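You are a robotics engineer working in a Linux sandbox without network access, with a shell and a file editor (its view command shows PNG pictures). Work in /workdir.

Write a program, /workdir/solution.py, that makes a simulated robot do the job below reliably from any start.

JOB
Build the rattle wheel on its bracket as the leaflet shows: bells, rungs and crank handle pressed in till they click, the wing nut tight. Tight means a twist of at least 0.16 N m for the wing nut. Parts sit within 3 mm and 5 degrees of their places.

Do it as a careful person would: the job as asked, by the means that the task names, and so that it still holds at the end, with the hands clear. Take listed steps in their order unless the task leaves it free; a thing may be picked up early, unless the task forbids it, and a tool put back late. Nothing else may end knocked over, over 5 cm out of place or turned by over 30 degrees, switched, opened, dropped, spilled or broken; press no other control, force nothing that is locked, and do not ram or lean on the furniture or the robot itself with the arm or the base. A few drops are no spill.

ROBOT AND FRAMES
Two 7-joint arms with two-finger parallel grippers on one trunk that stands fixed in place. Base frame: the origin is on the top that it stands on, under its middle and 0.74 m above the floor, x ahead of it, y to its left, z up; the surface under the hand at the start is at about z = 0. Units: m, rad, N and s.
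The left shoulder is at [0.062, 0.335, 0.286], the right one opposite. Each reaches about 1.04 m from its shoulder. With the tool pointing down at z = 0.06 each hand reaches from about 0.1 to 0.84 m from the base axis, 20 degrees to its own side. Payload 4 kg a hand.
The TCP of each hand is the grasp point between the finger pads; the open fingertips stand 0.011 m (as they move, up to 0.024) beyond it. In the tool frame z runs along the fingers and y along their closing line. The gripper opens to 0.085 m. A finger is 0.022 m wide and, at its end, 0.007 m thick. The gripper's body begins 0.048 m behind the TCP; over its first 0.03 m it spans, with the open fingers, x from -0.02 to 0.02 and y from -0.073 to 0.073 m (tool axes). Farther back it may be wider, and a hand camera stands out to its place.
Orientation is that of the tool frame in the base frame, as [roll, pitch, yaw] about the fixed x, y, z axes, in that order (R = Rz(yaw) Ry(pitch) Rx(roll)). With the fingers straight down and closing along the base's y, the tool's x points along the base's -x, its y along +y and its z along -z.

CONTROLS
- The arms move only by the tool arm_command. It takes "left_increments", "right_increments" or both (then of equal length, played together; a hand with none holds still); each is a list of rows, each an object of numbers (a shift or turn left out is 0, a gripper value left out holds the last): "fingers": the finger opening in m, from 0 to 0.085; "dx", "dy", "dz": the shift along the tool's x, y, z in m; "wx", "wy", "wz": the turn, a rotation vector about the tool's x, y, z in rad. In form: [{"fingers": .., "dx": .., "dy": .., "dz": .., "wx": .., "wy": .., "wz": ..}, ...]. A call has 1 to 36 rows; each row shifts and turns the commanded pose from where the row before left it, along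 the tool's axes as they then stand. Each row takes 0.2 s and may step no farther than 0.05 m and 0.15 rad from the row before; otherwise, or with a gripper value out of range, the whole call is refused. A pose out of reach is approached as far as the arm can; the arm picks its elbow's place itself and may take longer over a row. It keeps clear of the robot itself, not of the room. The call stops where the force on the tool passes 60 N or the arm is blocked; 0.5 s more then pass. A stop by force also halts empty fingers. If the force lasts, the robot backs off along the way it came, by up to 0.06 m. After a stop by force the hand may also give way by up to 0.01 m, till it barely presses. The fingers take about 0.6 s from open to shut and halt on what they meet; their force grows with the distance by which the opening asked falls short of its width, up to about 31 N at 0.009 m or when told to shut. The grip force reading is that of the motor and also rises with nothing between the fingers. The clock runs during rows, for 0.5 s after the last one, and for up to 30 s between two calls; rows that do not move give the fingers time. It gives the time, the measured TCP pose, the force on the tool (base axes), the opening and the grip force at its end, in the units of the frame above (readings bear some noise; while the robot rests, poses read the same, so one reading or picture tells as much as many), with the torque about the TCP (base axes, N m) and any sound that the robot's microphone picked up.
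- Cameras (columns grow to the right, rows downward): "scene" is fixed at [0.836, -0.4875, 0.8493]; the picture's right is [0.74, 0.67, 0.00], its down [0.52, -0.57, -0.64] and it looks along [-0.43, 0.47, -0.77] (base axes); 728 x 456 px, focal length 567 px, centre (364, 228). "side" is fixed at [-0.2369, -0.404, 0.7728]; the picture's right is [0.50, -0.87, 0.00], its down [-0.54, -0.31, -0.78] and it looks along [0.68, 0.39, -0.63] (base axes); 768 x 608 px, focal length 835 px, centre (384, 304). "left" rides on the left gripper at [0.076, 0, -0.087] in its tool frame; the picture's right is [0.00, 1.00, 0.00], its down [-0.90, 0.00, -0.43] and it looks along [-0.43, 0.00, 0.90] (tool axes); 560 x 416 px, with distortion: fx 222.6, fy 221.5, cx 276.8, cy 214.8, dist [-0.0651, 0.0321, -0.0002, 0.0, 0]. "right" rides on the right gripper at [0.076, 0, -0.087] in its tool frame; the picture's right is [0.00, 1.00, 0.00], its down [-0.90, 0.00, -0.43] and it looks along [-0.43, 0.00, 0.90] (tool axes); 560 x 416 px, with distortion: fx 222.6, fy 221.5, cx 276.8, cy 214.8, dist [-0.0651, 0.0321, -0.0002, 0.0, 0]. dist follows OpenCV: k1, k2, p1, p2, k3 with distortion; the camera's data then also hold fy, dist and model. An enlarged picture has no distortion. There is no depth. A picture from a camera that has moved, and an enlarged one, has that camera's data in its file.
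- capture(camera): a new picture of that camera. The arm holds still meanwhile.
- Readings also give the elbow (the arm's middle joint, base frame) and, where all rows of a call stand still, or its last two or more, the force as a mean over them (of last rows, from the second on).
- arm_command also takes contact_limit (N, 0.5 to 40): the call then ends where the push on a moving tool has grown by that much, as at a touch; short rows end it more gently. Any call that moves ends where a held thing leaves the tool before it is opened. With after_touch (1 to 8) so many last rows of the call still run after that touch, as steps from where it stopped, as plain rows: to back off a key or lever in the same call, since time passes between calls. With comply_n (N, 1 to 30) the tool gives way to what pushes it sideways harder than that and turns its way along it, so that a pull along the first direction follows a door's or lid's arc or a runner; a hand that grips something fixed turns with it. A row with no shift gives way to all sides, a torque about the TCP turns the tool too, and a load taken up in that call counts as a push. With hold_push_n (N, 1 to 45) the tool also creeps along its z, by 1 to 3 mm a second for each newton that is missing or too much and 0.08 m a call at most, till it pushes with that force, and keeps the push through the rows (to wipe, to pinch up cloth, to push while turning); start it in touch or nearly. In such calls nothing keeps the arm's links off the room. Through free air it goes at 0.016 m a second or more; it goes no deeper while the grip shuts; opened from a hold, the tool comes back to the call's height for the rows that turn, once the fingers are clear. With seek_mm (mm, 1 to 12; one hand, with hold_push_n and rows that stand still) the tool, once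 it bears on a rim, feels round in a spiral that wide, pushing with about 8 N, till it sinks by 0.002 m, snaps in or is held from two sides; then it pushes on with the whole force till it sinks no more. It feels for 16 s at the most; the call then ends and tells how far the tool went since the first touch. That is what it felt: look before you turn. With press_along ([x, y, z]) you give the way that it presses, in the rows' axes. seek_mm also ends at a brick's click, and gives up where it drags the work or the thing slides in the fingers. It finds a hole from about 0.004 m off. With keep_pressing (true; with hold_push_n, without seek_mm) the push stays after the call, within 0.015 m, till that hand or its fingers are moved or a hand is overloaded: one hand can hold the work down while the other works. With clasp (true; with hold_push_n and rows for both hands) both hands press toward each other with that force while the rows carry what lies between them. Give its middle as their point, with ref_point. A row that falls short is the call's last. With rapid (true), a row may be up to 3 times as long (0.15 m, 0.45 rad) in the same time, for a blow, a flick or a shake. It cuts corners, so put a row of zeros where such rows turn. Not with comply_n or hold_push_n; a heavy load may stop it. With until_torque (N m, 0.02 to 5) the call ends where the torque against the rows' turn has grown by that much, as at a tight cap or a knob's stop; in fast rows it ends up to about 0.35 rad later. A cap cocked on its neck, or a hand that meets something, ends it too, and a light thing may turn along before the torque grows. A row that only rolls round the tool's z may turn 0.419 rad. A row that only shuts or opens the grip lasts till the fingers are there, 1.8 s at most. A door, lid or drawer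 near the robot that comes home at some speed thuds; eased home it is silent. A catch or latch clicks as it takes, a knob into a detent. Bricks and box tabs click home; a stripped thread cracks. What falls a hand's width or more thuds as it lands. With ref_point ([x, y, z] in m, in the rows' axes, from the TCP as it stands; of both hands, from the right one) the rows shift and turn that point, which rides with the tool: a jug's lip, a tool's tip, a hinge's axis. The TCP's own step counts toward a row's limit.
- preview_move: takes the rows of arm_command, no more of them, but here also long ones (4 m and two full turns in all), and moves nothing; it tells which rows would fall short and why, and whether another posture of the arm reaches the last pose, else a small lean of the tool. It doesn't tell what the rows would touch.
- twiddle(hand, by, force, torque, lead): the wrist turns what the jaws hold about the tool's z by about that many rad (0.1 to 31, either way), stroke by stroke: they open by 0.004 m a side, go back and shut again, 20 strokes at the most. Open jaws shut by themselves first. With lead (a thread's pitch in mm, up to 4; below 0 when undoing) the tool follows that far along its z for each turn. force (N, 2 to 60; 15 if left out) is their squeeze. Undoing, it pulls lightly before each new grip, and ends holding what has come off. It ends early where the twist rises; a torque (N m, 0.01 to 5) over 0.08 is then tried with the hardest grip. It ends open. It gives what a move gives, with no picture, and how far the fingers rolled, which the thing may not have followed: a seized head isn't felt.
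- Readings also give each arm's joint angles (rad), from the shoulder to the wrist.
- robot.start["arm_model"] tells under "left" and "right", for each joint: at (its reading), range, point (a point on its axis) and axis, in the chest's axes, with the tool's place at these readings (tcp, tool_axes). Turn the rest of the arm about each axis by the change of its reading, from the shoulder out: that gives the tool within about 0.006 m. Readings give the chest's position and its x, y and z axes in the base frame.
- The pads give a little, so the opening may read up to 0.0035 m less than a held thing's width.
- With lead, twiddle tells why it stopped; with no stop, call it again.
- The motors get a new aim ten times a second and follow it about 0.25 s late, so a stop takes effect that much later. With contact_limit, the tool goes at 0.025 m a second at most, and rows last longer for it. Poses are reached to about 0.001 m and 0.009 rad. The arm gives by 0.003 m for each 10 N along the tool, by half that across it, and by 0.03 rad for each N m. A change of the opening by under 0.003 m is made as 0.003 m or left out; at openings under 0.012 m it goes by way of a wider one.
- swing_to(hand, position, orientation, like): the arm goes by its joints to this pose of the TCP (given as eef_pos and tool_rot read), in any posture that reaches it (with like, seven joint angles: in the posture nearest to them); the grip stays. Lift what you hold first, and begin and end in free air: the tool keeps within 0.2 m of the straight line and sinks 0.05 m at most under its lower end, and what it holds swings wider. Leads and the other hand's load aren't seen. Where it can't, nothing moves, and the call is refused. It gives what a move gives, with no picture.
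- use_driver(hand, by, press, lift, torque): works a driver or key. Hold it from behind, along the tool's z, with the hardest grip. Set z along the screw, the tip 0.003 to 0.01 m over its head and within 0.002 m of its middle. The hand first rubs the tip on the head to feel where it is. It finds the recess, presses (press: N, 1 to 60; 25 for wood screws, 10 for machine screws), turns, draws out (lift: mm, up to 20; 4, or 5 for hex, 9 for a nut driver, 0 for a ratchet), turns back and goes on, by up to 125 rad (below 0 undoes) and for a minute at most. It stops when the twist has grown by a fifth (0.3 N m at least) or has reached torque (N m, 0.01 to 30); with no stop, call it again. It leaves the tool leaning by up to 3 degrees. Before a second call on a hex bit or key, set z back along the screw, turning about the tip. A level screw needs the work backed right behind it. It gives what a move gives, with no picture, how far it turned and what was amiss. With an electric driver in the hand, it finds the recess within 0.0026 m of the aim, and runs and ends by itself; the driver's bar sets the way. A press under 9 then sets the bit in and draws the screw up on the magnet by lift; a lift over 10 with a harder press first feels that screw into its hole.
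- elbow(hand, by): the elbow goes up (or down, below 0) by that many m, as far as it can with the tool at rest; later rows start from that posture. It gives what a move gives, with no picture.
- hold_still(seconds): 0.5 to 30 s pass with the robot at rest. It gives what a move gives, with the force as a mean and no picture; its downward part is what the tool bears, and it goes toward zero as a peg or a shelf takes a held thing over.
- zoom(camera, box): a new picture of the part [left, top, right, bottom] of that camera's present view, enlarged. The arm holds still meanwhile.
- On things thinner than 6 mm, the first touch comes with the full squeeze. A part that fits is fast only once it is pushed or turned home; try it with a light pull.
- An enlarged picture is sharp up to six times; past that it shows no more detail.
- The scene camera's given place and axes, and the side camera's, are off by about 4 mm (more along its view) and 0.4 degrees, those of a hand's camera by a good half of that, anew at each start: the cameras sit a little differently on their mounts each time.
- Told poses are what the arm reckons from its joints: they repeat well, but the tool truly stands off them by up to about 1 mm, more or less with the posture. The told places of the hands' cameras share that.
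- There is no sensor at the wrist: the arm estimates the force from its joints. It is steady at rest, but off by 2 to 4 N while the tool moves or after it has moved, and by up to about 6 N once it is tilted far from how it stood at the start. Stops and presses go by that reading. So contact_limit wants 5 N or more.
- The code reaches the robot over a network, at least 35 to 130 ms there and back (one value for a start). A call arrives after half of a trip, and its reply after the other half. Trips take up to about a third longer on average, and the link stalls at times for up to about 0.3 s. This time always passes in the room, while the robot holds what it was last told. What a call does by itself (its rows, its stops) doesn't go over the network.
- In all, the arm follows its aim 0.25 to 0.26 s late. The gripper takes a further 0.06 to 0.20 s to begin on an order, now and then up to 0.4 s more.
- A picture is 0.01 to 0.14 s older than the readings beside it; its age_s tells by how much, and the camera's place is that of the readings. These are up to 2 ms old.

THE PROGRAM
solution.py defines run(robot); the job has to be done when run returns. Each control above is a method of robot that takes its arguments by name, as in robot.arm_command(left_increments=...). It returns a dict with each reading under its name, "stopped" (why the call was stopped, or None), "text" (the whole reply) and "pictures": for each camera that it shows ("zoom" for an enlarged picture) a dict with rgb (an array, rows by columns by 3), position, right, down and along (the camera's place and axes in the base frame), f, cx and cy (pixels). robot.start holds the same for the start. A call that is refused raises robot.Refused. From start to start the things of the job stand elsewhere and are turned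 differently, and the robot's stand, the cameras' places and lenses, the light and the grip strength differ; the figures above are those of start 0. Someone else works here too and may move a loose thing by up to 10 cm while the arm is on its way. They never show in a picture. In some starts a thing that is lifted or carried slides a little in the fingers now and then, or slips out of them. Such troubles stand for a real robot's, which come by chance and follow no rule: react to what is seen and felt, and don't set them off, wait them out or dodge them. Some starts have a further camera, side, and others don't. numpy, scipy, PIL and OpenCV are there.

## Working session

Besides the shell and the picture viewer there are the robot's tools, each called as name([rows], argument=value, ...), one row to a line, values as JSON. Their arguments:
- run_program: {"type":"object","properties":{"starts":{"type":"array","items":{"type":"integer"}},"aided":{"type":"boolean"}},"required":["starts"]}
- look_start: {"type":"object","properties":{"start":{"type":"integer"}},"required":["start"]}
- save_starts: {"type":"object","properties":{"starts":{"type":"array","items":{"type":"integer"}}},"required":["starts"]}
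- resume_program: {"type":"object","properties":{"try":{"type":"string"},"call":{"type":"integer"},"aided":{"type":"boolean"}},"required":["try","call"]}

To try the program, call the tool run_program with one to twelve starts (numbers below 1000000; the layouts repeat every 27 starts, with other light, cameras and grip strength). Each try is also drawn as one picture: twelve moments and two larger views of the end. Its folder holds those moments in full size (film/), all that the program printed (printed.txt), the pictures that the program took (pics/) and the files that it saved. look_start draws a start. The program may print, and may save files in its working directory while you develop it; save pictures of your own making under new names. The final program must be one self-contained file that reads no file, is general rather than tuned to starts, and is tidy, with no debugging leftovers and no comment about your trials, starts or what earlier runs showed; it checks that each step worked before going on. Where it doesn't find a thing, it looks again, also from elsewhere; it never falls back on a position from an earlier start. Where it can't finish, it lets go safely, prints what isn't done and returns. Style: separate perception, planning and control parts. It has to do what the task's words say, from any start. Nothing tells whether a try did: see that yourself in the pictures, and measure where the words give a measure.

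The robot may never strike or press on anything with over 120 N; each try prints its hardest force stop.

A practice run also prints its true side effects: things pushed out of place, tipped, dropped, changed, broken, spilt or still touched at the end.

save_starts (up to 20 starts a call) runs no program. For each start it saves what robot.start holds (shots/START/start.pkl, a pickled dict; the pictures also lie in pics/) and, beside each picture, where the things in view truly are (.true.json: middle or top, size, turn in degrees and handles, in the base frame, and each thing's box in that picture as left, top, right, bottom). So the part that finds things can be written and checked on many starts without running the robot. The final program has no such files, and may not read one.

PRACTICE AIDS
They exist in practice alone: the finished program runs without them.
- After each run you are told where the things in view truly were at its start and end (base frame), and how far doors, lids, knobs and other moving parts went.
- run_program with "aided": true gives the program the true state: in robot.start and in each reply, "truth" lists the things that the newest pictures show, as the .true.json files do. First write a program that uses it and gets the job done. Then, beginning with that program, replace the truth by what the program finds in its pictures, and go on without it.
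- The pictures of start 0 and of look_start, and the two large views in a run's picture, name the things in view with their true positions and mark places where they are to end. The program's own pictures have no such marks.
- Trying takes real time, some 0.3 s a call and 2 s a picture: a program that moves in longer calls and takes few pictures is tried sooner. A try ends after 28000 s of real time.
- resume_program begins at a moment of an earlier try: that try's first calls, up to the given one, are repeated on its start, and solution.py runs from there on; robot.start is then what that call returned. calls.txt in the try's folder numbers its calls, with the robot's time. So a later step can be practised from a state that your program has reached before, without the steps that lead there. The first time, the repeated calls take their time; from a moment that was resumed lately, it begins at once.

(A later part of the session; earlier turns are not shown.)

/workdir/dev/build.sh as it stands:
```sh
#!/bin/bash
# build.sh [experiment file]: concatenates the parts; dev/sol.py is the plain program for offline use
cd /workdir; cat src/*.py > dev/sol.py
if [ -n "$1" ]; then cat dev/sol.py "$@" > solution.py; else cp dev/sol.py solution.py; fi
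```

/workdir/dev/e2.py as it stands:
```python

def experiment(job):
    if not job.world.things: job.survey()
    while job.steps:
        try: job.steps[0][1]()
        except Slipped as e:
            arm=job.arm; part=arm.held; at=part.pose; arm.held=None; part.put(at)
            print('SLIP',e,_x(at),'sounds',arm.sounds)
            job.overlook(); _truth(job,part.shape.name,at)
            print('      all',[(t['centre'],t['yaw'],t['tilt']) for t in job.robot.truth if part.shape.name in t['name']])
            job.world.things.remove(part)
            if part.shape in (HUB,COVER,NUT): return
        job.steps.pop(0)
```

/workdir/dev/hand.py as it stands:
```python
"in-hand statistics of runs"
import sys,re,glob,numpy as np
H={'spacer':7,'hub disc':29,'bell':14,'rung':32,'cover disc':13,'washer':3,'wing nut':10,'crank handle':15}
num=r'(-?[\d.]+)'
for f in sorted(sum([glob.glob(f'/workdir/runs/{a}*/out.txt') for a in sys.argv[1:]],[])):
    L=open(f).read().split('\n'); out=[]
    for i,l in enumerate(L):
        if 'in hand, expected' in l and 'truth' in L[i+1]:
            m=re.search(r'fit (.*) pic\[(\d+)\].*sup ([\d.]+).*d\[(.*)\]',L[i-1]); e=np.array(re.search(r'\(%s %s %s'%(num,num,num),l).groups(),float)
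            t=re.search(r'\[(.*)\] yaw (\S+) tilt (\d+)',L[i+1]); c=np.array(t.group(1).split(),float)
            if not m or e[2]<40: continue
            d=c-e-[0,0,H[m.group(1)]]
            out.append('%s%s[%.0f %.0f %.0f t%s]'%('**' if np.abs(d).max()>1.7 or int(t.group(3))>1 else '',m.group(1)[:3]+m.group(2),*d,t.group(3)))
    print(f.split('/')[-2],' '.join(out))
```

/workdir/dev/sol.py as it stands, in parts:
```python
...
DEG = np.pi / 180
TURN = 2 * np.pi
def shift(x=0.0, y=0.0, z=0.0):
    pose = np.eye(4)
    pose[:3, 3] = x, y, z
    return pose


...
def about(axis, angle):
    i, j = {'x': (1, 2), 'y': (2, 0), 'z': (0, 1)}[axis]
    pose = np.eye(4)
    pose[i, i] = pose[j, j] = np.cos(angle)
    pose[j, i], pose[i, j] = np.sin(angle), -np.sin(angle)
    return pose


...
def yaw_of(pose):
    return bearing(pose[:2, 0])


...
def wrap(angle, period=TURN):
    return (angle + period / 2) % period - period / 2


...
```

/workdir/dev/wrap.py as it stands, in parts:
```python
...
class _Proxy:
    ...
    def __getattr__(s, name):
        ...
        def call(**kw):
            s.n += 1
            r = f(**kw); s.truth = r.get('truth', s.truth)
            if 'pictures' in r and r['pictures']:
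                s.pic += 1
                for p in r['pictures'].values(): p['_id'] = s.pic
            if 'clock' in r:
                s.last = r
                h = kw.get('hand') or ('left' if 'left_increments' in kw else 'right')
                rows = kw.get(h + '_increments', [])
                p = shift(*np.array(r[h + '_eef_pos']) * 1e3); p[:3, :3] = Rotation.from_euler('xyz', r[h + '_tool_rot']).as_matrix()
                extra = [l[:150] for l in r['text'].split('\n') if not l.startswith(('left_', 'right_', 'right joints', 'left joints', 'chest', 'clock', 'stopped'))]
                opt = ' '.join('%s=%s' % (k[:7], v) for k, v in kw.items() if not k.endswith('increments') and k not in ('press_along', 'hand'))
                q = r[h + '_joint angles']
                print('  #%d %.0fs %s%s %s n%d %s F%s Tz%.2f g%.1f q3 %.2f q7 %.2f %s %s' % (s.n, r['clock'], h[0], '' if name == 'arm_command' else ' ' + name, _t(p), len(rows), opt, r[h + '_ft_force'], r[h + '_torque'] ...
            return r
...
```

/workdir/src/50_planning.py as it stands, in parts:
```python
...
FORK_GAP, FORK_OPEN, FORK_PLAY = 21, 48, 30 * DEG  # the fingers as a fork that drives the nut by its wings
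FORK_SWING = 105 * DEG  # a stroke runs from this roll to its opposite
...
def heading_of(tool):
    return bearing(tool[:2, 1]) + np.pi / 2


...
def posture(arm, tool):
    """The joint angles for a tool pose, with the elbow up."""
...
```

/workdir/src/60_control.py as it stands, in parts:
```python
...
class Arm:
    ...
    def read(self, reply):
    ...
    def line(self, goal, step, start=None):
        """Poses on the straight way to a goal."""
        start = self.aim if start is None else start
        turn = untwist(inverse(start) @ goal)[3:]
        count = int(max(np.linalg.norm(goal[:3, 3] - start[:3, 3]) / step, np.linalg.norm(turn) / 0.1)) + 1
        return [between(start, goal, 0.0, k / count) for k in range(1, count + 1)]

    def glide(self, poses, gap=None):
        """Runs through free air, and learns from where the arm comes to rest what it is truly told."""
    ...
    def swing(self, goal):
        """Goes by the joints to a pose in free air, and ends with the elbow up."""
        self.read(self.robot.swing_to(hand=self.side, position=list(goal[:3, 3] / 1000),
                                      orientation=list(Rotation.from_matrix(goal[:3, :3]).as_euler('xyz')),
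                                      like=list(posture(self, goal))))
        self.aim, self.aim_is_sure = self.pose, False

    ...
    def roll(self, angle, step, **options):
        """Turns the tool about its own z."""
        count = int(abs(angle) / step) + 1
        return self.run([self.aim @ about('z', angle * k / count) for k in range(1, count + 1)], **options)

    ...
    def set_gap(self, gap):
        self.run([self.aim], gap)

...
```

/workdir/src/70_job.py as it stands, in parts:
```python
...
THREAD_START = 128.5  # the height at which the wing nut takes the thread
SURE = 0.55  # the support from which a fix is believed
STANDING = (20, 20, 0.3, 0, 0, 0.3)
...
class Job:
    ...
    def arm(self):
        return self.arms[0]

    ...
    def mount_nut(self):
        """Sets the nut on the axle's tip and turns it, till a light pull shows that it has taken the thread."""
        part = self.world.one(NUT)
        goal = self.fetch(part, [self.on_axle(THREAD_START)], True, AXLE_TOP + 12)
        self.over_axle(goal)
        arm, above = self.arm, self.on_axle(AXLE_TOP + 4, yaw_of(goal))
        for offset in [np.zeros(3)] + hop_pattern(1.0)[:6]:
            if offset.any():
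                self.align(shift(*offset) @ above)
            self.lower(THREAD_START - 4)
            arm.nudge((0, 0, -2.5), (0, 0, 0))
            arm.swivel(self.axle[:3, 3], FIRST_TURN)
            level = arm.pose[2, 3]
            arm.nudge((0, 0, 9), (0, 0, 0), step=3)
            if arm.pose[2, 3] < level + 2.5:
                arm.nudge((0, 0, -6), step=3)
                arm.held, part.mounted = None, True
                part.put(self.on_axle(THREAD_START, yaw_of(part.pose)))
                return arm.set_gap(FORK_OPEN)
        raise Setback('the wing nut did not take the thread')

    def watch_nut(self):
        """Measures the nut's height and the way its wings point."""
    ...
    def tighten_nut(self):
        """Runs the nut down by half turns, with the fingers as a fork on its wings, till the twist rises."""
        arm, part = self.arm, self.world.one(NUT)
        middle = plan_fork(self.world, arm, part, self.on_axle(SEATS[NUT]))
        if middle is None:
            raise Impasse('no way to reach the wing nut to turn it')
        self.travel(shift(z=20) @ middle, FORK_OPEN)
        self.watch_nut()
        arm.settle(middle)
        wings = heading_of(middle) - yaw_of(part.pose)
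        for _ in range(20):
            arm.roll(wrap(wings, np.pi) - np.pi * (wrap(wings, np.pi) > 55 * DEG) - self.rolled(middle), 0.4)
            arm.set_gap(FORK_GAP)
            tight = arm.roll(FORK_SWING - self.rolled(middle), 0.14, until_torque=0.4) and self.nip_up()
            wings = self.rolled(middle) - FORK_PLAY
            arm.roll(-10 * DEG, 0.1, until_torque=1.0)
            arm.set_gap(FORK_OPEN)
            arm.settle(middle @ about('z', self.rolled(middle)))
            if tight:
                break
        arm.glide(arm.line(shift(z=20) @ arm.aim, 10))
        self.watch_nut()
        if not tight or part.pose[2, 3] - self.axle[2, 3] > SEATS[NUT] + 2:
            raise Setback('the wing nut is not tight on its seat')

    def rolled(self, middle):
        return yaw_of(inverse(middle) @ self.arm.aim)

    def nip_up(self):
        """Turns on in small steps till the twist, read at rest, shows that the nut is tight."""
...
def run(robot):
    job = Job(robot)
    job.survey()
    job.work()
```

View /workdir/runs/020_start4/film.png

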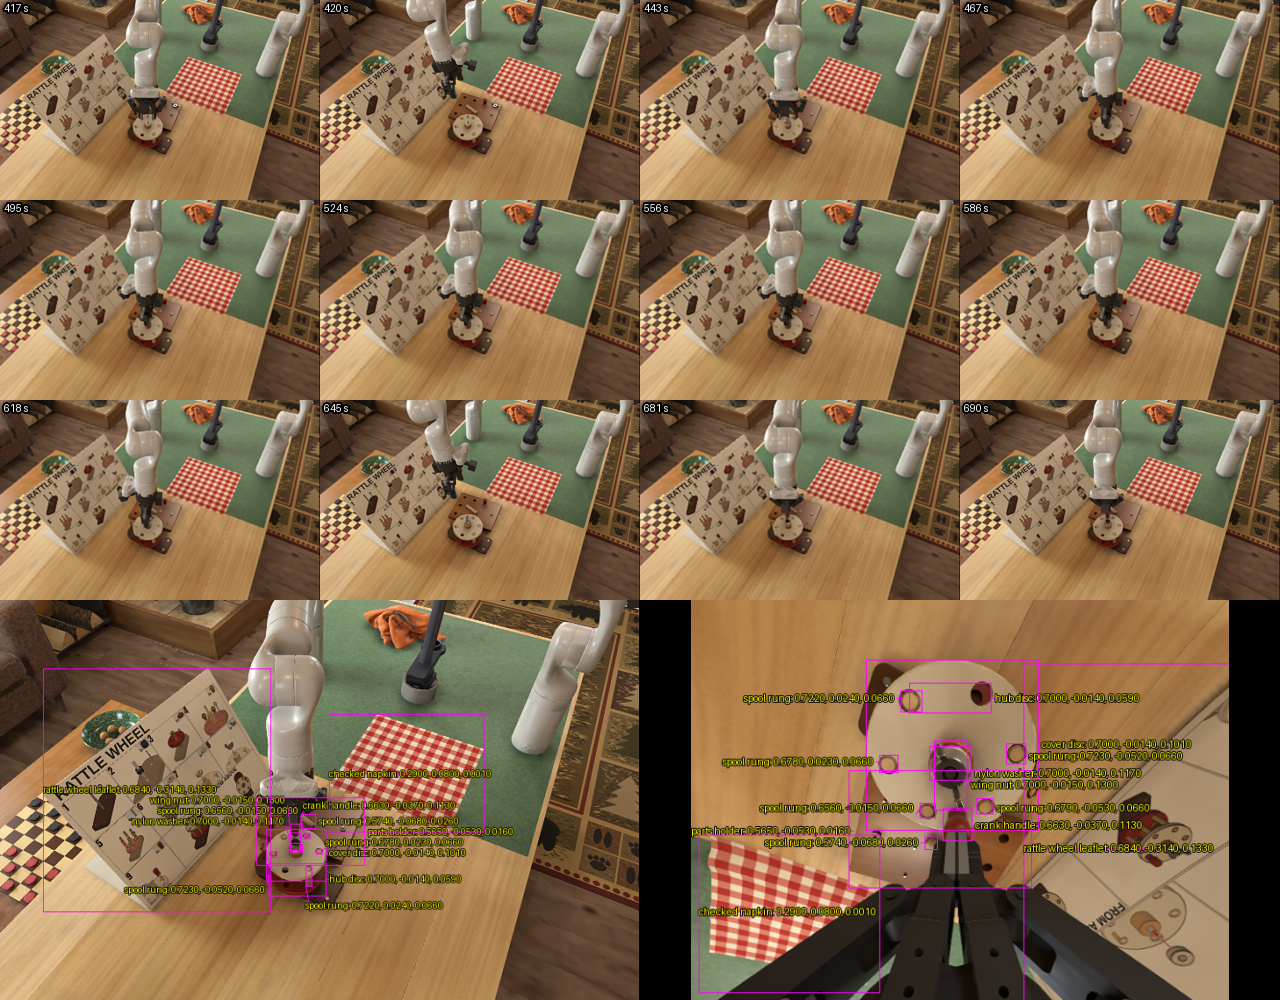

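```bash
cd /workdir; grep -o "q3 [-0-9.]* q7 [-0-9.]*" runs/020_start4/out.txt | sed -n '25,100p' | awk 'NR%3==0{printf "%s/%s ",$2,$4}'; echo; python3 - <<'EOF'
def sub(p,old,new,cnt=1):
    s=open(p).read(); assert s.count(old)>=1,(p,old); open(p,'w').write(s.replace(old,new) if cnt==0 else s.replace(old,new,cnt))
P='src/50_planning.py'; C='src/60_control.py'; J='src/70_job.py'
old=open(J).read(); a=old.index('        wings = heading_of(middle)'); b=old.index('        arm.glide(arm.line(shift(z=20) @ arm.aim, 10))\n        self.watch_nut()')
sub(J,old[a:b],'''        wings = heading_of(middle) - yaw_of(part.pose)
        for _ in range(20):
            wings = wrap(wings + 35 * DEG, np.pi) - 35 * DEG
            arm.run(arm.line(middle @ about('z', self.rolled(middle)), 5), FORK_OPEN)
            arm.roll(wings - self.rolled(middle), 0.4)
            arm.set_gap(FORK_GAP)
            if self.run_down < FREE_TURNS:
                halted = arm.roll(FORK_SWING - wings, 0.3, until_torque=1.0)
            else:
                halted = arm.roll(FORK_SWING - wings, 0.07, until_torque=0.35)
            tight = halted and self.nip_up()
            self.run_down += max(0.0, self.rolled(middle) - FORK_PLAY - wings)
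            wings = max(wings, self.rolled(middle) - FORK_PLAY)
            if tight:
                break
        arm.roll(-10 * DEG, 0.1, until_torque=1.0)
        arm.set_gap(FORK_OPEN)
''')
sub(J,'''                arm.held, part.mounted = None, True
''','''                arm.held, part.mounted, self.run_down = None, True, 0.0
''')
sub(J,'''SURE = 0.55''','''FREE_TURNS = 5 * TURN  # how far the nut can be run down briskly before its seat is near
SURE = 0.55''')
sub(C,'''position=list(goal[:3, 3] / 1000),
                                      orientation=list(Rotation.from_matrix(goal[:3, :3]).as_euler('xyz')),
                                      like=list(posture(self, goal))))''','''position=(goal[:3, 3] / 1000).tolist(),
                                      orientation=Rotation.from_matrix(goal[:3, :3]).as_euler('xyz').tolist(),
                                      like=posture(self, goal).tolist()))''')
sub('dev/wrap.py',"if k not in ('press_along', 'hand'))" if False else "k not in ('press_along', 'hand'))","k not in ('press_along', 'hand', 'position', 'orientation', 'like'))")
EOF
dev/build.sh dev/e2.py dev/wrap.py
```

```text
-0.24/-1.73 -0.25/-1.93 -0.28/-1.75 -0.36/-1.95 -0.39/-1.78 -0.92/1.55 -0.43/-1.80 -0.96/1.54 -0.48/-1.81 -0.97/1.53 -0.53/-1.84 -1.00/1.53 -0.56/-1.84 -1.04/1.52 -0.60/-1.85 -1.07/1.52 -0.63/-1.86 -0.63/-1.86 -0.66/-2.05 -0.68/-1.88 -0.68/-2.06 -0.69/-1.88 -0.93/-0.57 -0.93/-0.61 -0.93/-0.51 
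```

run_program(starts=[3,5,6,7,8,9,10,11], aided=true)

```text
start 3: the program ran to its end; ended at 189 s after 119 calls; force stops 0; side effects: none; picture: runs/021_start3/film.png
truly, at the start (base frame, m): axle spacer middle [0.422, -0.147, 0.027], turned -95.0 degrees; hub disc middle [0.192, -0.135, 0.029], turned 134.0 degrees; cover disc middle [0.117, 0.162, 0.013], turned 117.0 degrees; nylon washer middle [0.472, -0.152, 0.029], turned -95.0 degrees; spool rung middle [0.431, -0.048, 0.037], turned -95.0 degrees; spool rung middle [0.436, 0.002, 0.037], turned -95.0 degrees; spool rung middle [0.481, -0.052, 0.037], turned -95.0 degrees; spool rung middle [0.486, -0.003, 0.037], turned -95.0 degrees; spool rung middle [0.531, -0.057, 0.037], turned -95.0 degrees; spool rung middle [0.535, -0.007, 0.037], turned -95.0 degrees; brass bell middle [0.427, -0.098, 0.034], turned -95.0 degrees; brass bell middle [0.477, -0.102, 0.034], turned -95.0 degrees; crank handle middle [0.526, -0.107, 0.035], turned -95.0 degrees; wing nut middle [0.522, -0.157, 0.03], turned 75.0 degrees; rattle wheel leaflet middle [0.479, 0.247, 0.133], turned 3.0 degrees; parts holder middle [0.479, -0.077, 0.016], turned -5.0 degrees
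truly, at the end (base frame, m): axle spacer middle [0.35, -0.035, 0.023], turned -119.0 degrees; hub disc middle [0.35, -0.035, 0.059], turned -116.0 degrees; cover disc middle [0.117, 0.162, 0.013], turned 117.0 degrees; nylon washer middle [0.472, -0.152, 0.029], turned -95.0 degrees; spool rung middle [0.435, -0.05, 0.037], turned -93.0 degrees; spool rung middle [0.436, 0.002, 0.037], turned -95.0 degrees; spool rung middle [0.481, -0.053, 0.037], turned -95.0 degrees; spool rung middle [0.485, -0.003, 0.037], turned -95.0 degrees; spool rung middle [0.531, -0.057, 0.037], turned -95.0 degrees; spool rung middle [0.535, -0.007, 0.037], turned -95.0 degrees; brass bell middle [0.348, -0.01, 0.056], turned 96.0 degrees; brass bell middle [0.414, -0.08, 0.03], turned -159.0 degrees; crank handle middle [0.526, -0.107, 0.035], turned -95.0 degrees; wing nut middle [0.522, -0.157, 0.03], turned 75.0 degrees; parts holder middle [0.479, -0.077, 0.016], turned -5.0 degrees; rattle wheel leaflet middle [0.479, 0.247, 0.133], turned 3.0 degrees
Traceback (most recent call last):
<run_path>.Impasse: the bell did not click

['== done bell 1 pressed in call 85 left 13 t 142.0 real 232']

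start 5: the program ran to its end; ended at 550 s after 379 calls; force stops 0; side effects: rr nut is still touched; picture: runs/021_start5/film.png
truly, at the start (base frame, m): axle spacer middle [0.532, -0.207, 0.027], turned -65.0 degrees; hub disc middle [0.321, -0.188, 0.029], turned -6.0 degrees; cover disc middle [0.286, 0.055, 0.013], turned 105.0 degrees; nylon washer middle [0.577, -0.187, 0.029], turned -65.0 degrees; spool rung middle [0.49, -0.116, 0.037], turned -65.0 degrees; spool rung middle [0.469, -0.071, 0.037], turned -65.0 degrees; spool rung middle [0.536, -0.096, 0.037], turned -65.0 degrees; spool rung middle [0.515, -0.05, 0.037], turned -65.0 degrees; spool rung middle [0.581, -0.075, 0.037], turned -65.0 degrees; spool rung middle [0.56, -0.029, 0.037], turned -65.0 degrees; brass bell middle [0.511, -0.162, 0.034], turned -65.0 degrees; brass bell middle [0.556, -0.141, 0.034], turned -65.0 degrees; crank handle middle [0.602, -0.12, 0.035], turned -65.0 degrees; wing nut middle [0.623, -0.166, 0.03], turned 105.0 degrees; parts holder middle [0.546, -0.118, 0.016], turned 25.0 degrees; rattle wheel leaflet middle [0.505, 0.325, 0.133], turned -2.0 degrees
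truly, at the end (base frame, m): axle spacer middle [0.4, 0.015, 0.023], turned -29.0 degrees; hub disc middle [0.4, 0.015, 0.059], turned 0.0 degrees; cover disc middle [0.4, 0.015, 0.101], turned -1.0 degrees; nylon washer middle [0.4, 0.015, 0.117], turned -16.0 degrees; spool rung middle [0.378, 0.053, 0.066], turned -15.0 degrees; spool rung middle [0.422, -0.023, 0.066], turned -134.0 degrees; spool rung middle [0.378, -0.023, 0.066], turned -71.0 degrees; spool rung middle [0.356, 0.015, 0.066], turned -89.0 degrees; spool rung middle [0.422, 0.053, 0.066], turned -57.0 degrees; spool rung middle [0.444, 0.015, 0.066], turned -77.0 degrees; brass bell middle [0.378, 0.002, 0.056], turned -90.0 degrees; brass bell middle [0.423, 0.028, 0.056], turned -14.0 degrees; crank handle middle [0.602, -0.12, 0.035], turned -65.0 degrees; wing nut middle [0.4, 0.015, 0.13], turned 120.0 degrees; parts holder middle [0.546, -0.119, 0.016], turned 25.0 degrees; rattle wheel leaflet middle [0.505, 0.325, 0.133], turned -2.0 degrees
Traceback (most recent call last):
<run_path>.Setback: the right arm was stopped: stopped in row 2 (right hand): the held thing left the tool; the commanded pose is now the measured one

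['== done wing nut on the thread call 318 left 2 t 408.1 real 575']

start 6: the program ran to its end; ended at 620 s after 407 calls; force stops 0; side effects: none; picture: runs/021_start6/film.png
truly, at the start (base frame, m): axle spacer middle [0.522, -0.139, 0.027], turned -91.0 degrees; hub disc middle [0.18, -0.081, 0.029], turned -104.0 degrees; cover disc middle [0.213, 0.084, 0.013], turned 89.0 degrees; nylon washer middle [0.572, -0.14, 0.029], turned -91.0 degrees; spool rung middle [0.524, -0.039, 0.037], turned -91.0 degrees; spool rung middle [0.526, 0.011, 0.037], turned -91.0 degrees; spool rung middle [0.574, -0.04, 0.037], turned -91.0 degrees; spool rung middle [0.576, 0.01, 0.037], turned -91.0 degrees; spool rung middle [0.624, -0.041, 0.037], turned -91.0 degrees; spool rung middle [0.625, 0.009, 0.037], turned -91.0 degrees; brass bell middle [0.523, -0.089, 0.034], turned -91.0 degrees; brass bell middle [0.573, -0.09, 0.034], turned -91.0 degrees; crank handle middle [0.623, -0.091, 0.035], turned -91.0 degrees; wing nut middle [0.622, -0.141, 0.03], turned 79.0 degrees; rattle wheel leaflet middle [0.512, 0.256, 0.133], turned -10.0 degrees; parts holder middle [0.574, -0.065, 0.016], turned -1.0 degrees
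truly, at the end (base frame, m): axle spacer middle [0.4, 0.015, 0.023], turned -88.0 degrees; hub disc middle [0.4, 0.015, 0.059], turned -179.0 degrees; cover disc middle [0.4, 0.015, 0.101], turned 1.0 degrees; nylon washer middle [0.4, 0.015, 0.117], turned -60.0 degrees; spool rung middle [0.377, 0.052, 0.066], turned -138.0 degrees; spool rung middle [0.422, -0.023, 0.066], turned -149.0 degrees; spool rung middle [0.444, 0.016, 0.066], turned -122.0 degrees; spool rung middle [0.356, 0.014, 0.066], turned -133.0 degrees; spool rung middle [0.421, 0.053, 0.066], turned -97.0 degrees; spool rung middle [0.378, -0.024, 0.066], turned -137.0 degrees; brass bell middle [0.377, 0.001, 0.056], turned -135.0 degrees; brass bell middle [0.422, 0.028, 0.056], turned -148.0 degrees; crank handle middle [0.437, 0.037, 0.113], turned -74.0 degrees; wing nut middle [0.4, 0.015, 0.13], turned 105.0 degrees; parts holder middle [0.574, -0.065, 0.016], turned -1.0 degrees; rattle wheel leaflet middle [0.512, 0.256, 0.133], turned -10.0 degrees

['== done crank handle pressed in call 407 left 0 t 620.0 real 765']

start 7: the program ran to its end; ended at 375 s after 274 calls; force stops 0; side effects: rr rung4 is still touched; picture: runs/021_start7/film.png
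truly, at the start (base frame, m): axle spacer middle [0.624, 0.142, 0.027], turned 79.0 degrees; hub disc middle [0.82, 0.061, 0.029], turned -22.0 degrees; cover disc middle [0.82, -0.117, 0.013], turned 101.0 degrees; nylon washer middle [0.575, 0.152, 0.029], turned 79.0 degrees; spool rung middle [0.605, 0.044, 0.037], turned 79.0 degrees; spool rung middle [0.595, -0.005, 0.037], turned 79.0 degrees; spool rung middle [0.556, 0.054, 0.037], turned 79.0 degrees; spool rung middle [0.546, 0.005, 0.037], turned 79.0 degrees; spool rung middle [0.507, 0.064, 0.037], turned 79.0 degrees; spool rung middle [0.497, 0.015, 0.037], turned 79.0 degrees; brass bell middle [0.614, 0.093, 0.034], turned 79.0 degrees; brass bell middle [0.565, 0.103, 0.034], turned 79.0 degrees; crank handle middle [0.516, 0.113, 0.035], turned 79.0 degrees; wing nut middle [0.526, 0.162, 0.03], turned -111.0 degrees; checked napkin middle [0.29, 0.08, 0.001], its own corners [[0.439, 0.23, 0.002], [0.14, 0.23, 0.0], [0.14, -0.07, 0.0], [0.44, -0.07, 0.0]], 100% lying open; parts holder middle [0.561, 0.079, 0.016], turned 169.0 degrees
truly, at the end (base frame, m): axle spacer middle [0.7, -0.015, 0.023], turned 11.0 degrees; hub disc middle [0.7, -0.015, 0.059], turned 172.0 degrees; cover disc middle [0.82, -0.117, 0.013], turned 101.0 degrees; nylon washer middle [0.575, 0.152, 0.029], turned 79.0 degrees; spool rung middle [0.656, -0.009, 0.066], turned 82.0 degrees; spool rung middle [0.673, -0.049, 0.066], turned 125.0 degrees; spool rung middle [0.683, 0.026, 0.066], turned 53.0 degrees; spool rung middle [0.743, -0.021, 0.066], turned 103.0 degrees; spool rung middle [0.727, 0.02, 0.066], turned 113.0 degrees; spool rung middle [0.716, -0.056, 0.066], turned 114.0 degrees; brass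 bell middle [0.724, -0.005, 0.056], turned -133.0 degrees; brass bell middle [0.676, -0.024, 0.056], turned 141.0 degrees; crank handle middle [0.516, 0.113, 0.035], turned 79.0 degrees; wing nut middle [0.526, 0.162, 0.03], turned -111.0 degrees; rattle wheel leaflet middle [0.75, -0.306, 0.133], turned -178.0 degrees; parts holder middle [0.561, 0.079, 0.016], turned 169.0 degrees
Traceback (most recent call last):
<run_path>.Setback: the fingers met something on the way to the cover disc

['== done rung 6 pressed in call 253 left 6 t 344.7 real 502']

start 8: the program ran to its end; ended at 357 s after 259 calls; force stops 0; side effects: rr front is still touched; picture: runs/021_start8/film.png
truly, at the start (base frame, m): axle spacer middle [0.474, -0.119, 0.027], turned -108.0 degrees; hub disc middle [0.189, -0.134, 0.029], turned -103.0 degrees; cover disc middle [0.184, 0.06, 0.013], turned 102.0 degrees; nylon washer middle [0.522, -0.134, 0.029], turned -108.0 degrees; spool rung middle [0.505, -0.024, 0.037], turned -108.0 degrees; spool rung middle [0.52, 0.024, 0.037], turned -108.0 degrees; spool rung middle [0.553, -0.039, 0.037], turned -108.0 degrees; spool rung middle [0.568, 0.009, 0.037], turned -108.0 degrees; spool rung middle [0.6, -0.054, 0.037], turned -108.0 degrees; spool rung middle [0.616, -0.007, 0.037], turned -108.0 degrees; brass bell middle [0.49, -0.071, 0.034], turned -108.0 degrees; brass bell middle [0.537, -0.086, 0.034], turned -108.0 degrees; crank handle middle [0.585, -0.102, 0.035], turned -108.0 degrees; wing nut middle [0.57, -0.149, 0.03], turned 62.0 degrees; rattle wheel leaflet middle [0.528, 0.255, 0.133], turned 18.0 degrees; parts holder middle [0.545, -0.063, 0.016], turned -18.0 degrees
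truly, at the end (base frame, m): axle spacer middle [0.4, 0.015, 0.023], turned -107.0 degrees; hub disc middle [0.4, 0.015, 0.059], turned -112.0 degrees; cover disc middle [0.4, 0.015, 0.136], turned 64.0 degrees; nylon washer middle [0.522, -0.134, 0.029], turned -108.0 degrees; spool rung middle [0.357, 0.008, 0.066], turned -175.0 degrees; spool rung middle [0.444, 0.021, 0.066], turned -155.0 degrees; spool rung middle [0.384, -0.026, 0.066], turned -139.0 degrees; spool rung middle [0.416, 0.055, 0.066], turned -134.0 degrees; spool rung middle [0.428, -0.02, 0.066], turned -95.0 degrees; spool rung middle [0.373, 0.049, 0.066], turned -111.0 degrees; brass bell middle [0.404, -0.011, 0.056], turned -81.0 degrees; brass bell middle [0.396, 0.04, 0.056], turned -83.0 degrees; crank handle middle [0.585, -0.102, 0.035], turned -108.0 degrees; wing nut middle [0.569, -0.149, 0.03], turned 62.0 degrees; parts holder middle [0.545, -0.063, 0.016], turned -18.0 degrees; rattle wheel leaflet middle [0.528, 0.255, 0.133], turned 18.0 degrees
Traceback (most recent call last):
<run_path>.Setback: the cover disc stuck on its way down the axle

['== done rung 6 pressed in call 224 left 6 t 302.0 real 446']

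start 9: the program ran to its end; ended at 112 s after 64 calls; force stops 0; side effects: rr back is still touched; picture: runs/021_start9/film.png
truly, at the start (base frame, m): axle spacer middle [0.482, -0.055, 0.027], turned -95.0 degrees; hub disc middle [0.313, -0.111, 0.029], turned -69.0 degrees; cover disc middle [0.192, 0.079, 0.013], turned -2.0 degrees; nylon washer middle [0.532, -0.06, 0.029], turned -95.0 degrees; spool rung middle [0.492, 0.044, 0.037], turned -95.0 degrees; spool rung middle [0.496, 0.094, 0.037], turned -95.0 degrees; spool rung middle [0.541, 0.04, 0.037], turned -95.0 degrees; spool rung middle [0.546, 0.089, 0.037], turned -95.0 degrees; spool rung middle [0.591, 0.035, 0.037], turned -95.0 degrees; spool rung middle [0.596, 0.085, 0.037], turned -95.0 degrees; brass bell middle [0.487, -0.005, 0.034], turned -95.0 degrees; brass bell middle [0.537, -0.01, 0.034], turned -95.0 degrees; crank handle middle [0.587, -0.015, 0.035], turned -95.0 degrees; wing nut middle [0.582, -0.065, 0.03], turned 75.0 degrees; rattle wheel leaflet middle [0.445, 0.303, 0.133], turned 2.0 degrees; parts holder middle [0.539, 0.015, 0.016], turned -5.0 degrees
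truly, at the end (base frame, m): axle spacer middle [0.4, 0.015, 0.023], turned -80.0 degrees; hub disc middle [0.401, 0.015, 0.153], turned -54.0 degrees; cover disc middle [0.192, 0.079, 0.013], turned -2.0 degrees; nylon washer middle [0.532, -0.06, 0.029], turned -95.0 degrees; spool rung middle [0.492, 0.044, 0.037], turned -95.0 degrees; spool rung middle [0.496, 0.094, 0.037], turned -95.0 degrees; spool rung middle [0.541, 0.04, 0.037], turned -95.0 degrees; spool rung middle [0.546, 0.089, 0.037], turned -95.0 degrees; spool rung middle [0.591, 0.035, 0.037], turned -95.0 degrees; spool rung middle [0.596, 0.085, 0.037], turned -95.0 degrees; brass bell middle [0.487, -0.005, 0.034], turned -95.0 degrees; brass bell middle [0.537, -0.01, 0.034], turned -95.0 degrees; crank handle middle [0.587, -0.015, 0.035], turned -95.0 degrees; wing nut middle [0.582, -0.065, 0.03], turned 75.0 degrees; parts holder middle [0.539, 0.015, 0.016], turned -5.0 degrees; rattle wheel leaflet middle [0.445, 0.303, 0.133], turned 2.0 degrees
Traceback (most recent call last):
<run_path>.Setback: the hub disc stuck on its way down the axle

['== done spacer on the axle call 34 left 15 t 68.0 real 136']

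start 10: the program ran to its end; ended at 557 s after 370 calls; force stops 0; side effects: none; picture: runs/021_start10/film.png
truly, at the start (base frame, m): axle spacer middle [0.571, -0.372, 0.027], turned 34.0 degrees; hub disc middle [0.768, -0.34, 0.029], turned -156.0 degrees; cover disc middle [0.686, -0.548, 0.013], turned -60.0 degrees; nylon washer middle [0.542, -0.33, 0.029], turned 34.0 degrees; spool rung middle [0.488, -0.428, 0.037], turned 34.0 degrees; spool rung middle [0.447, -0.456, 0.037], turned 34.0 degrees; spool rung middle [0.46, -0.387, 0.037], turned 34.0 degrees; spool rung middle [0.418, -0.415, 0.037], turned 34.0 degrees; spool rung middle [0.432, -0.345, 0.037], turned 34.0 degrees; spool rung middle [0.39, -0.373, 0.037], turned 34.0 degrees; brass bell middle [0.529, -0.4, 0.034], turned 34.0 degrees; brass bell middle [0.501, -0.359, 0.034], turned 34.0 degrees; crank handle middle [0.473, -0.317, 0.035], turned 34.0 degrees; wing nut middle [0.514, -0.289, 0.03], turned -156.0 degrees; rattle wheel leaflet middle [0.391, -0.693, 0.133], turned 139.0 degrees; parts holder middle [0.48, -0.373, 0.016], turned 124.0 degrees
truly, at the end (base frame, m): axle spacer middle [0.59, -0.47, 0.023], turned 59.0 degrees; hub disc middle [0.591, -0.47, 0.059], turned -47.0 degrees; cover disc middle [0.591, -0.47, 0.101], turned 133.0 degrees; nylon washer middle [0.591, -0.47, 0.117], turned 44.0 degrees; spool rung middle [0.604, -0.428, 0.066], turned 89.0 degrees; spool rung middle [0.578, -0.512, 0.066], turned 178.0 degrees; spool rung middle [0.561, -0.438, 0.066], turned 165.0 degrees; spool rung middle [0.621, -0.502, 0.066], turned 163.0 degrees; spool rung middle [0.548, -0.48, 0.066], turned 164.0 degrees; spool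 rung middle [0.634, -0.46, 0.066], turned 152.0 degrees; brass bell middle [0.616, -0.478, 0.056], turned 160.0 degrees; brass bell middle [0.566, -0.463, 0.056], turned 162.0 degrees; crank handle middle [0.549, -0.457, 0.113], turned -16.0 degrees; wing nut middle [0.59, -0.47, 0.13], turned -179.0 degrees; parts holder middle [0.48, -0.373, 0.016], turned 124.0 degrees; rattle wheel leaflet middle [0.391, -0.693, 0.133], turned 139.0 degrees

['== done crank handle pressed in call 370 left 0 t 557.0 real 676']

start 11: the program ran to its end; ended at 175 s after 121 calls; force stops 0; side effects: none; picture: runs/021_start11/film.png
truly, at the start (base frame, m): axle spacer middle [0.518, -0.058, 0.027], turned -94.0 degrees; hub disc middle [0.206, -0.106, 0.029], turned 103.0 degrees; cover disc middle [0.158, 0.12, 0.013], turned -154.0 degrees; nylon washer middle [0.568, -0.062, 0.029], turned -94.0 degrees; spool rung middle [0.525, 0.042, 0.037], turned -94.0 degrees; spool rung middle [0.529, 0.092, 0.037], turned -94.0 degrees; spool rung middle [0.575, 0.038, 0.037], turned -94.0 degrees; spool rung middle [0.579, 0.088, 0.037], turned -94.0 degrees; spool rung middle [0.625, 0.034, 0.037], turned -94.0 degrees; spool rung middle [0.629, 0.084, 0.037], turned -94.0 degrees; brass bell middle [0.522, -0.008, 0.034], turned -94.0 degrees; brass bell middle [0.572, -0.012, 0.034], turned -94.0 degrees; crank handle middle [0.622, -0.015, 0.035], turned -94.0 degrees; wing nut middle [0.618, -0.065, 0.03], turned 76.0 degrees; rattle wheel leaflet middle [0.517, 0.289, 0.133], turned 17.0 degrees; parts holder middle [0.573, 0.013, 0.016], turned -4.0 degrees
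truly, at the end (base frame, m): axle spacer middle [0.4, 0.015, 0.023], turned -80.0 degrees; hub disc middle [0.4, 0.015, 0.059], turned 109.0 degrees; cover disc middle [0.158, 0.12, 0.013], turned -154.0 degrees; nylon washer middle [0.568, -0.062, 0.029], turned -94.0 degrees; spool rung middle [0.525, 0.042, 0.037], turned -94.0 degrees; spool rung middle [0.529, 0.092, 0.037], turned -94.0 degrees; spool rung middle [0.575, 0.038, 0.037], turned -94.0 degrees; spool rung middle [0.579, 0.088, 0.037], turned -94.0 degrees; spool rung middle [0.625, 0.034, 0.037], turned -94.0 degrees; spool rung middle [0.629, 0.084, 0.037], turned -94.0 degrees; brass bell middle [0.42, -0.002, 0.056], turned -30.0 degrees; brass bell middle [0.38, 0.031, 0.057], turned -53.0 degrees; crank handle middle [0.622, -0.015, 0.035], turned -94.0 degrees; wing nut middle [0.618, -0.065, 0.03], turned 76.0 degrees; parts holder middle [0.573, 0.013, 0.016], turned -4.0 degrees; rattle wheel leaflet middle [0.517, 0.289, 0.133], turned 17.0 degrees
Traceback (most recent call last):
<run_path>.Impasse: the bell did not click

['== done bell 1 pressed in call 83 left 13 t 128.2 real 218']
```

```bash
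cd /workdir; grep -h SLIP runs/021*/out.txt; python3 dev/hand.py 021; echo ---3; W=170 dev/lg 021_start3 90 107; echo ---11;  W=170 dev/lg 021_start11 94 121
```

```text
021_start10 spa14[-0 -1 1 t0] hub21[0 -1 1 t0] bel29[-0 -1 0 t0] bel36[-0 -1 0 t0] run43[-0 -1 0 t1] run50[0 -2 1 t1] run57[-0 -1 0 t0] run64[0 -1 0 t1] run71[-0 -1 -1 t0] run78[0 -1 -0 t0] cov86[1 -2 -0 t1] **cov87[0 -1 -0 t2] was95[-0 -1 0 t0] win102[1 -2 -0 t0] cra111[0 -1 0 t0]
021_start11 spa14[-1 -0 1 t0] hub22[-1 1 1 t0] bel30[-0 0 1 t0] bel37[-1 1 1 t1]
021_start3 spa14[0 0 -1 t0] hub22[0 1 1 t0] bel30[0 0 0 t0] bel37[-0 0 0 t0]
021_start5 spa14[0 0 0 t0] hub22[0 0 -0 t0] bel30[0 -0 1 t0] **bel37[0 1 -3 t0] run44[1 -0 1 t0] run51[-0 0 -0 t0] run58[-1 -0 0 t0] run65[0 -0 0 t0] run72[0 -0 1 t0] run79[-0 -0 1 t0] cov87[0 0 1 t0] cov88[0 0 0 t0] was96[0 -0 0 t0] win103[-0 0 -0 t0]
021_start6 spa14[-1 0 0 t0] hub22[-1 0 0 t0] bel30[-1 0 0 t0] bel37[-1 0 1 t0] run44[-1 0 0 t1] run51[-1 -0 0 t0] run58[0 0 -0 t0] run65[-1 0 0 t0] run72[-1 0 0 t0] run79[-1 -0 0 t1] cov87[-1 0 1 t0] cov88[-0 1 1 t0] was96[-1 0 -0 t0] win103[-1 1 0 t0] cra112[-1 0 0 t0]
021_start7 spa14[0 0 0 t0] hub24[0 -0 1 t0] bel32[1 -1 0 t0] bel40[1 -0 0 t0] run47[0 0 0 t1] run54[0 -1 0 t1] run61[0 -0 0 t0] run68[0 -1 -0 t0] run75[0 -1 0 t1] run82[0 -1 1 t1]
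021_start8 spa14[0 0 2 t0] hub22[0 -0 0 t0] bel30[0 1 0 t0] bel37[0 -0 0 t0] run44[0 0 0 t0] run51[0 1 -0 t0] run58[-0 -0 -0 t0] run65[0 1 0 t0] run72[0 0 -0 t0] run79[0 0 0 t0] cov88[-0 0 0 t0]
021_start9 spa14[0 -1 -0 t0] hub22[-0 -1 0 t0]
---3
  #90 151s r (473.6 -111.0 100.8 h70 t10.2) n6  F[0.3, -0.1, 1.7] Tz0.21 g32.4 q7 1.09  
    locate bell pic[34] (476.0 -102.5 20.3 y-5.2 l0.0) sup 0.80 n177 d[-0.3 -0.   0.   0.   0.   0. ]
  #92 152s r (473.9 -108.1 82.3 h70 t9.8) n3  F[-0.2, 0.0, 1.3] Tz0.20 g32.4 q7 1.09  
  #93 154s r (475.9 -103.9 56.8 h70 t9.8) n6 contact=8 F[0.3, -0.2, 1.5] Tz0.15 g32.4 q7 1.10  
  #94 155s r (476.4 -102.9 57.2 h70 t9.8) n1  F[0.2, -0.2, 2.3] Tz0.03 g19.2 q7 1.10  
    fit bell pic[35] (476.5 -102.4 20.3 y-5.2 l1.1) sup 0.78 n241 d[-0.   0.2 -0.1  1.  -0.3  0. ]
      in hand, expected (476.5 -102.6 20.3 y-5.2 l0.0)
      truth brass bell [ 477. -103.   34.] yaw -95.0 tilt 0
  #96 161s r (326.8 -21.7 94.4 h-31 t9.9) n24  F[0.9, -0.3, 1.4] Tz0.08 g19.2 q7 -1.06  
    fit hub disc pic[36] (349.6 -34.8 29.8 y147.4 l0.0) sup 0.69 n495 d[ 0.4 -0.5 -0.6  0.   0.  -1.5]
    fit hub disc pic[36] (349.6 -34.8 29.8 y147.4 l0.0) sup 0.69 n495 d[ 0.4 -0.5 -0.6  0.   0.   3.5]
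    fit hub disc pic[36] (349.6 -34.8 29.8 y154.1 l0.0) sup 0.68 n495 d[ 0.3 -0.6 -0.6  0.   0.   0.2]
    fit hub disc pic[36] (349.6 -34.8 29.8 y137.4 l0.0) sup 0.66 n507 d[ 0.5 -0.5 -0.6  0.   0.  -1.5]
    fit hub disc pic[36] (349.6 -34.8 29.8 y156.5 l0.0) sup 0.67 n498 d[ 0.3 -0.6 -0.6  0.   0.  -2.5]
    fit hub disc pic[36] (349.6 -34.8 29.9 y131.5 l0.0) sup 0.95 n520 d[ 0.5 -0.4 -0.5  0.   0.  -2.4]
    fit bell pic[37] (326.6 -21.7 57.1 y-105.8 l0.6) sup 0.57 n231 d[-0.2 -0.6 -0.4 -0.6  0.2 -0. ]
      in hand, expected (327.1 -22.0 57.5 y-105.8 l0.3)
      truth brass bell [327. -22.  72.] yaw 164.0 tilt 0
  #99 162s r (330.7 -14.6 89.7 h-31 t9.6) n2  F[-1.8, 0.7, 0.7] Tz0.08 g19.2 q7 -1.06  
  #100 163s r (330.8 -14.7 89.7 h-31 t9.5) n2  F[-2.9, 1.6, 1.4] Tz0.06 g19.2 q7 -1.06  
  #101 165s r (331.3 -14.0 79.8 h-31 t9.0) n4 contact=8 F[1.6, 0.2, 3.4] Tz0.01 g19.2 q7 -1.04 TOUCH4 
  #102 166s r (331.5 -14.6 79.0 h-31 t9.5) n2  F[-3.6, 0.8, 9.3] Tz-0.04 g19.2 q7 -1.05  
  #103 167s r (331.3 -14.4 78.9 h-31 t9.8) n2  F[-3.0, 0.7, 13.7] Tz-0.02 g19.2 q7 -1.05  
  #104 168s r (331.3 -14.4 78.8 h-31 t9.8) n2  F[-3.7, -0.5, 18.5] Tz-0.06 g19.2 q7 -1.06  
  #105 169s r (331.4 -14.5 79.0 h-31 t9.5) n2  F[-2.9, 2.3, 3.3] Tz0.04 g19.2 q7 -1.04  
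  #106 171s r (331.4 -14.8 79.1 h-31 t9.5) n1  F[0.8, -0.1, 0.7] Tz0.12 g32.4 q7 -1.04  
  #107 172s r (332.4 -15.1 103.3 h-31 t10.0) n4  F[0.0, -0.6, 0.7] Tz-0.04 g32.4 q7 -1.08  
---11
  #94 144s r (387.8 37.6 93.6 h120 t-9.9) n19  F[-0.6, 0.4, 0.9] Tz-0.05 g19.9 q7 0.96  
    fit hub disc pic[36] (400.5 14.8 29.6 y123.8 l0.0) sup 0.90 n335 d[-0.2 -0.1  0.1  0.   0.   4.1]
    fit bell pic[37] (387.7 37.7 57.9 y29.7 l1.9) sup 0.77 n274 d[ 0.   0.8  0.9  1.8 -0.   0. ]
      in hand, expected (388.1 37.0 56.9 y29.7 l0.2)
      truth brass bell [387.  38.  72.] yaw -60.0 tilt 1
  #97 145s r (385.5 37.1 89.1 h120 t-9.9) n2  F[1.4, 1.0, -0.9] Tz-0.09 g19.9 q7 0.96  
  #98 147s r (385.8 37.3 84.7 h120 t-9.9) n4 contact=8 F[0.0, 0.0, -0.2] Tz-0.06 g19.9 q7 0.95 TOUCH4 
  #99 148s r (388.4 38.1 85.3 h120 t-9.8) n4  F[-1.9, -0.3, 7.3] Tz0.06 g19.9 q7 0.96  
  #100 150s r (383.8 38.0 85.4 h120 t-9.8) n4  F[-2.0, -1.0, 7.3] Tz-0.04 g19.9 q7 0.95  
  #101 151s r (387.0 39.5 85.2 h120 t-9.9) n4  F[-0.4, 0.4, 7.2] Tz-0.05 g19.9 q7 0.95  
  #102 152s r (384.2 35.6 80.7 h120 t-9.9) n4  F[1.1, 0.2, -0.2] Tz-0.05 g19.9 q7 0.94  
  #103 153s r (384.8 35.7 78.3 h120 t-9.9) n2 contact=8 F[1.2, 0.0, 3.9] Tz-0.09 g19.9 q7 0.94  
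  #104 154s r (385.2 36.1 78.1 h120 t-9.9) n2  F[1.1, -1.8, 10.6] Tz-0.06 g19.9 q7 0.94  
  #105 155s r (385.2 36.2 78.0 h120 t-9.8) n2  F[1.8, -1.5, 13.6] Tz-0.06 g19.9 q7 0.94  
  #106 156s r (385.1 36.2 77.8 h120 t-9.7) n2  F[1.8, -0.5, 15.1] Tz-0.05 g19.9 q7 0.94  
  #107 157s r (385.0 36.2 78.0 h120 t-9.8) n2  F[1.2, -0.3, 3.8] Tz-0.08 g19.9 q7 0.94  
  #108 158s r (385.0 35.2 76.1 h120 t-10.3) n1  F[0.1, -1.1, 0.9] Tz0.03 g32.4 q7 0.94  
  #109 160s r (384.4 36.3 101.1 h120 t-10.2) n4  F[1.2, -1.6, -0.8] Tz-0.08 g32.4 q7 0.95  
  #110 163s r (386.0 36.2 98.8 h124 t0.3) n15  F[-0.2, 0.0, 1.2] Tz-0.04 g0.0 q7 1.19  
  #111 164s r (387.1 37.0 94.5 h124 t0.4) n3 contact=8 F[-1.5, -2.0, 6.9] Tz-0.06 g0.0 q7 1.19  
  #112 166s r (388.0 38.2 94.0 h124 t0.8) n2  F[-0.4, -1.1, 13.0] Tz-0.02 g0.0 q7 1.19  
  #113 166s r (388.4 37.9 93.5 h124 t1.0) n2  F[0.3, -1.1, 19.1] Tz0.03 g0.0 q7 1.18  
  #114 167s r (387.8 37.8 93.3 h124 t1.4) n2  F[1.4, -0.7, 25.2] Tz0.07 g0.0 q7 1.18  
  #115 168s r (387.7 37.8 93.2 h124 t1.5) n2  F[0.4, -1.5, 32.3] Tz0.04 g0.0 q7 1.18  
  #116 169s r (387.7 37.8 93.1 h124 t1.8) n2  F[0.1, -1.9, 39.1] Tz0.03 g0.0 q7 1.18  
  #117 170s r (387.6 37.9 93.0 h124 t1.9) n2  F[-1.2, -2.4, 46.2] Tz-0.01 g0.0 q7 1.18  
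  #118 171s r (387.5 37.9 92.9 h124 t2.1) n2  F[-0.5, -1.6, 48.8] Tz0.00 g0.0 q7 1.18  
  #119 172s r (387.4 37.9 92.9 h124 t2.2) n2  F[-0.9, -0.6, 52.1] Tz-0.01 g0.0 q7 1.18  
  #120 174s r (387.4 37.5 94.2 h124 t0.6) n5  F[1.4, 0.3, 11.7] Tz0.03 g0.0 q7 1.18  
  #121 175s r (385.9 36.0 95.3 h124 t0.3) n3  F[0.9, -0.3, -1.9] Tz-0.07 g0.0 q7 1.18  
    elif 'experiment' in _G: experiment(Job(_Proxy(robot)))
    try: job.steps[0][1]()
    raise Impasse(f'the {part.shape.name} did not click')
<run_path>.Impasse: the bell did not click
```

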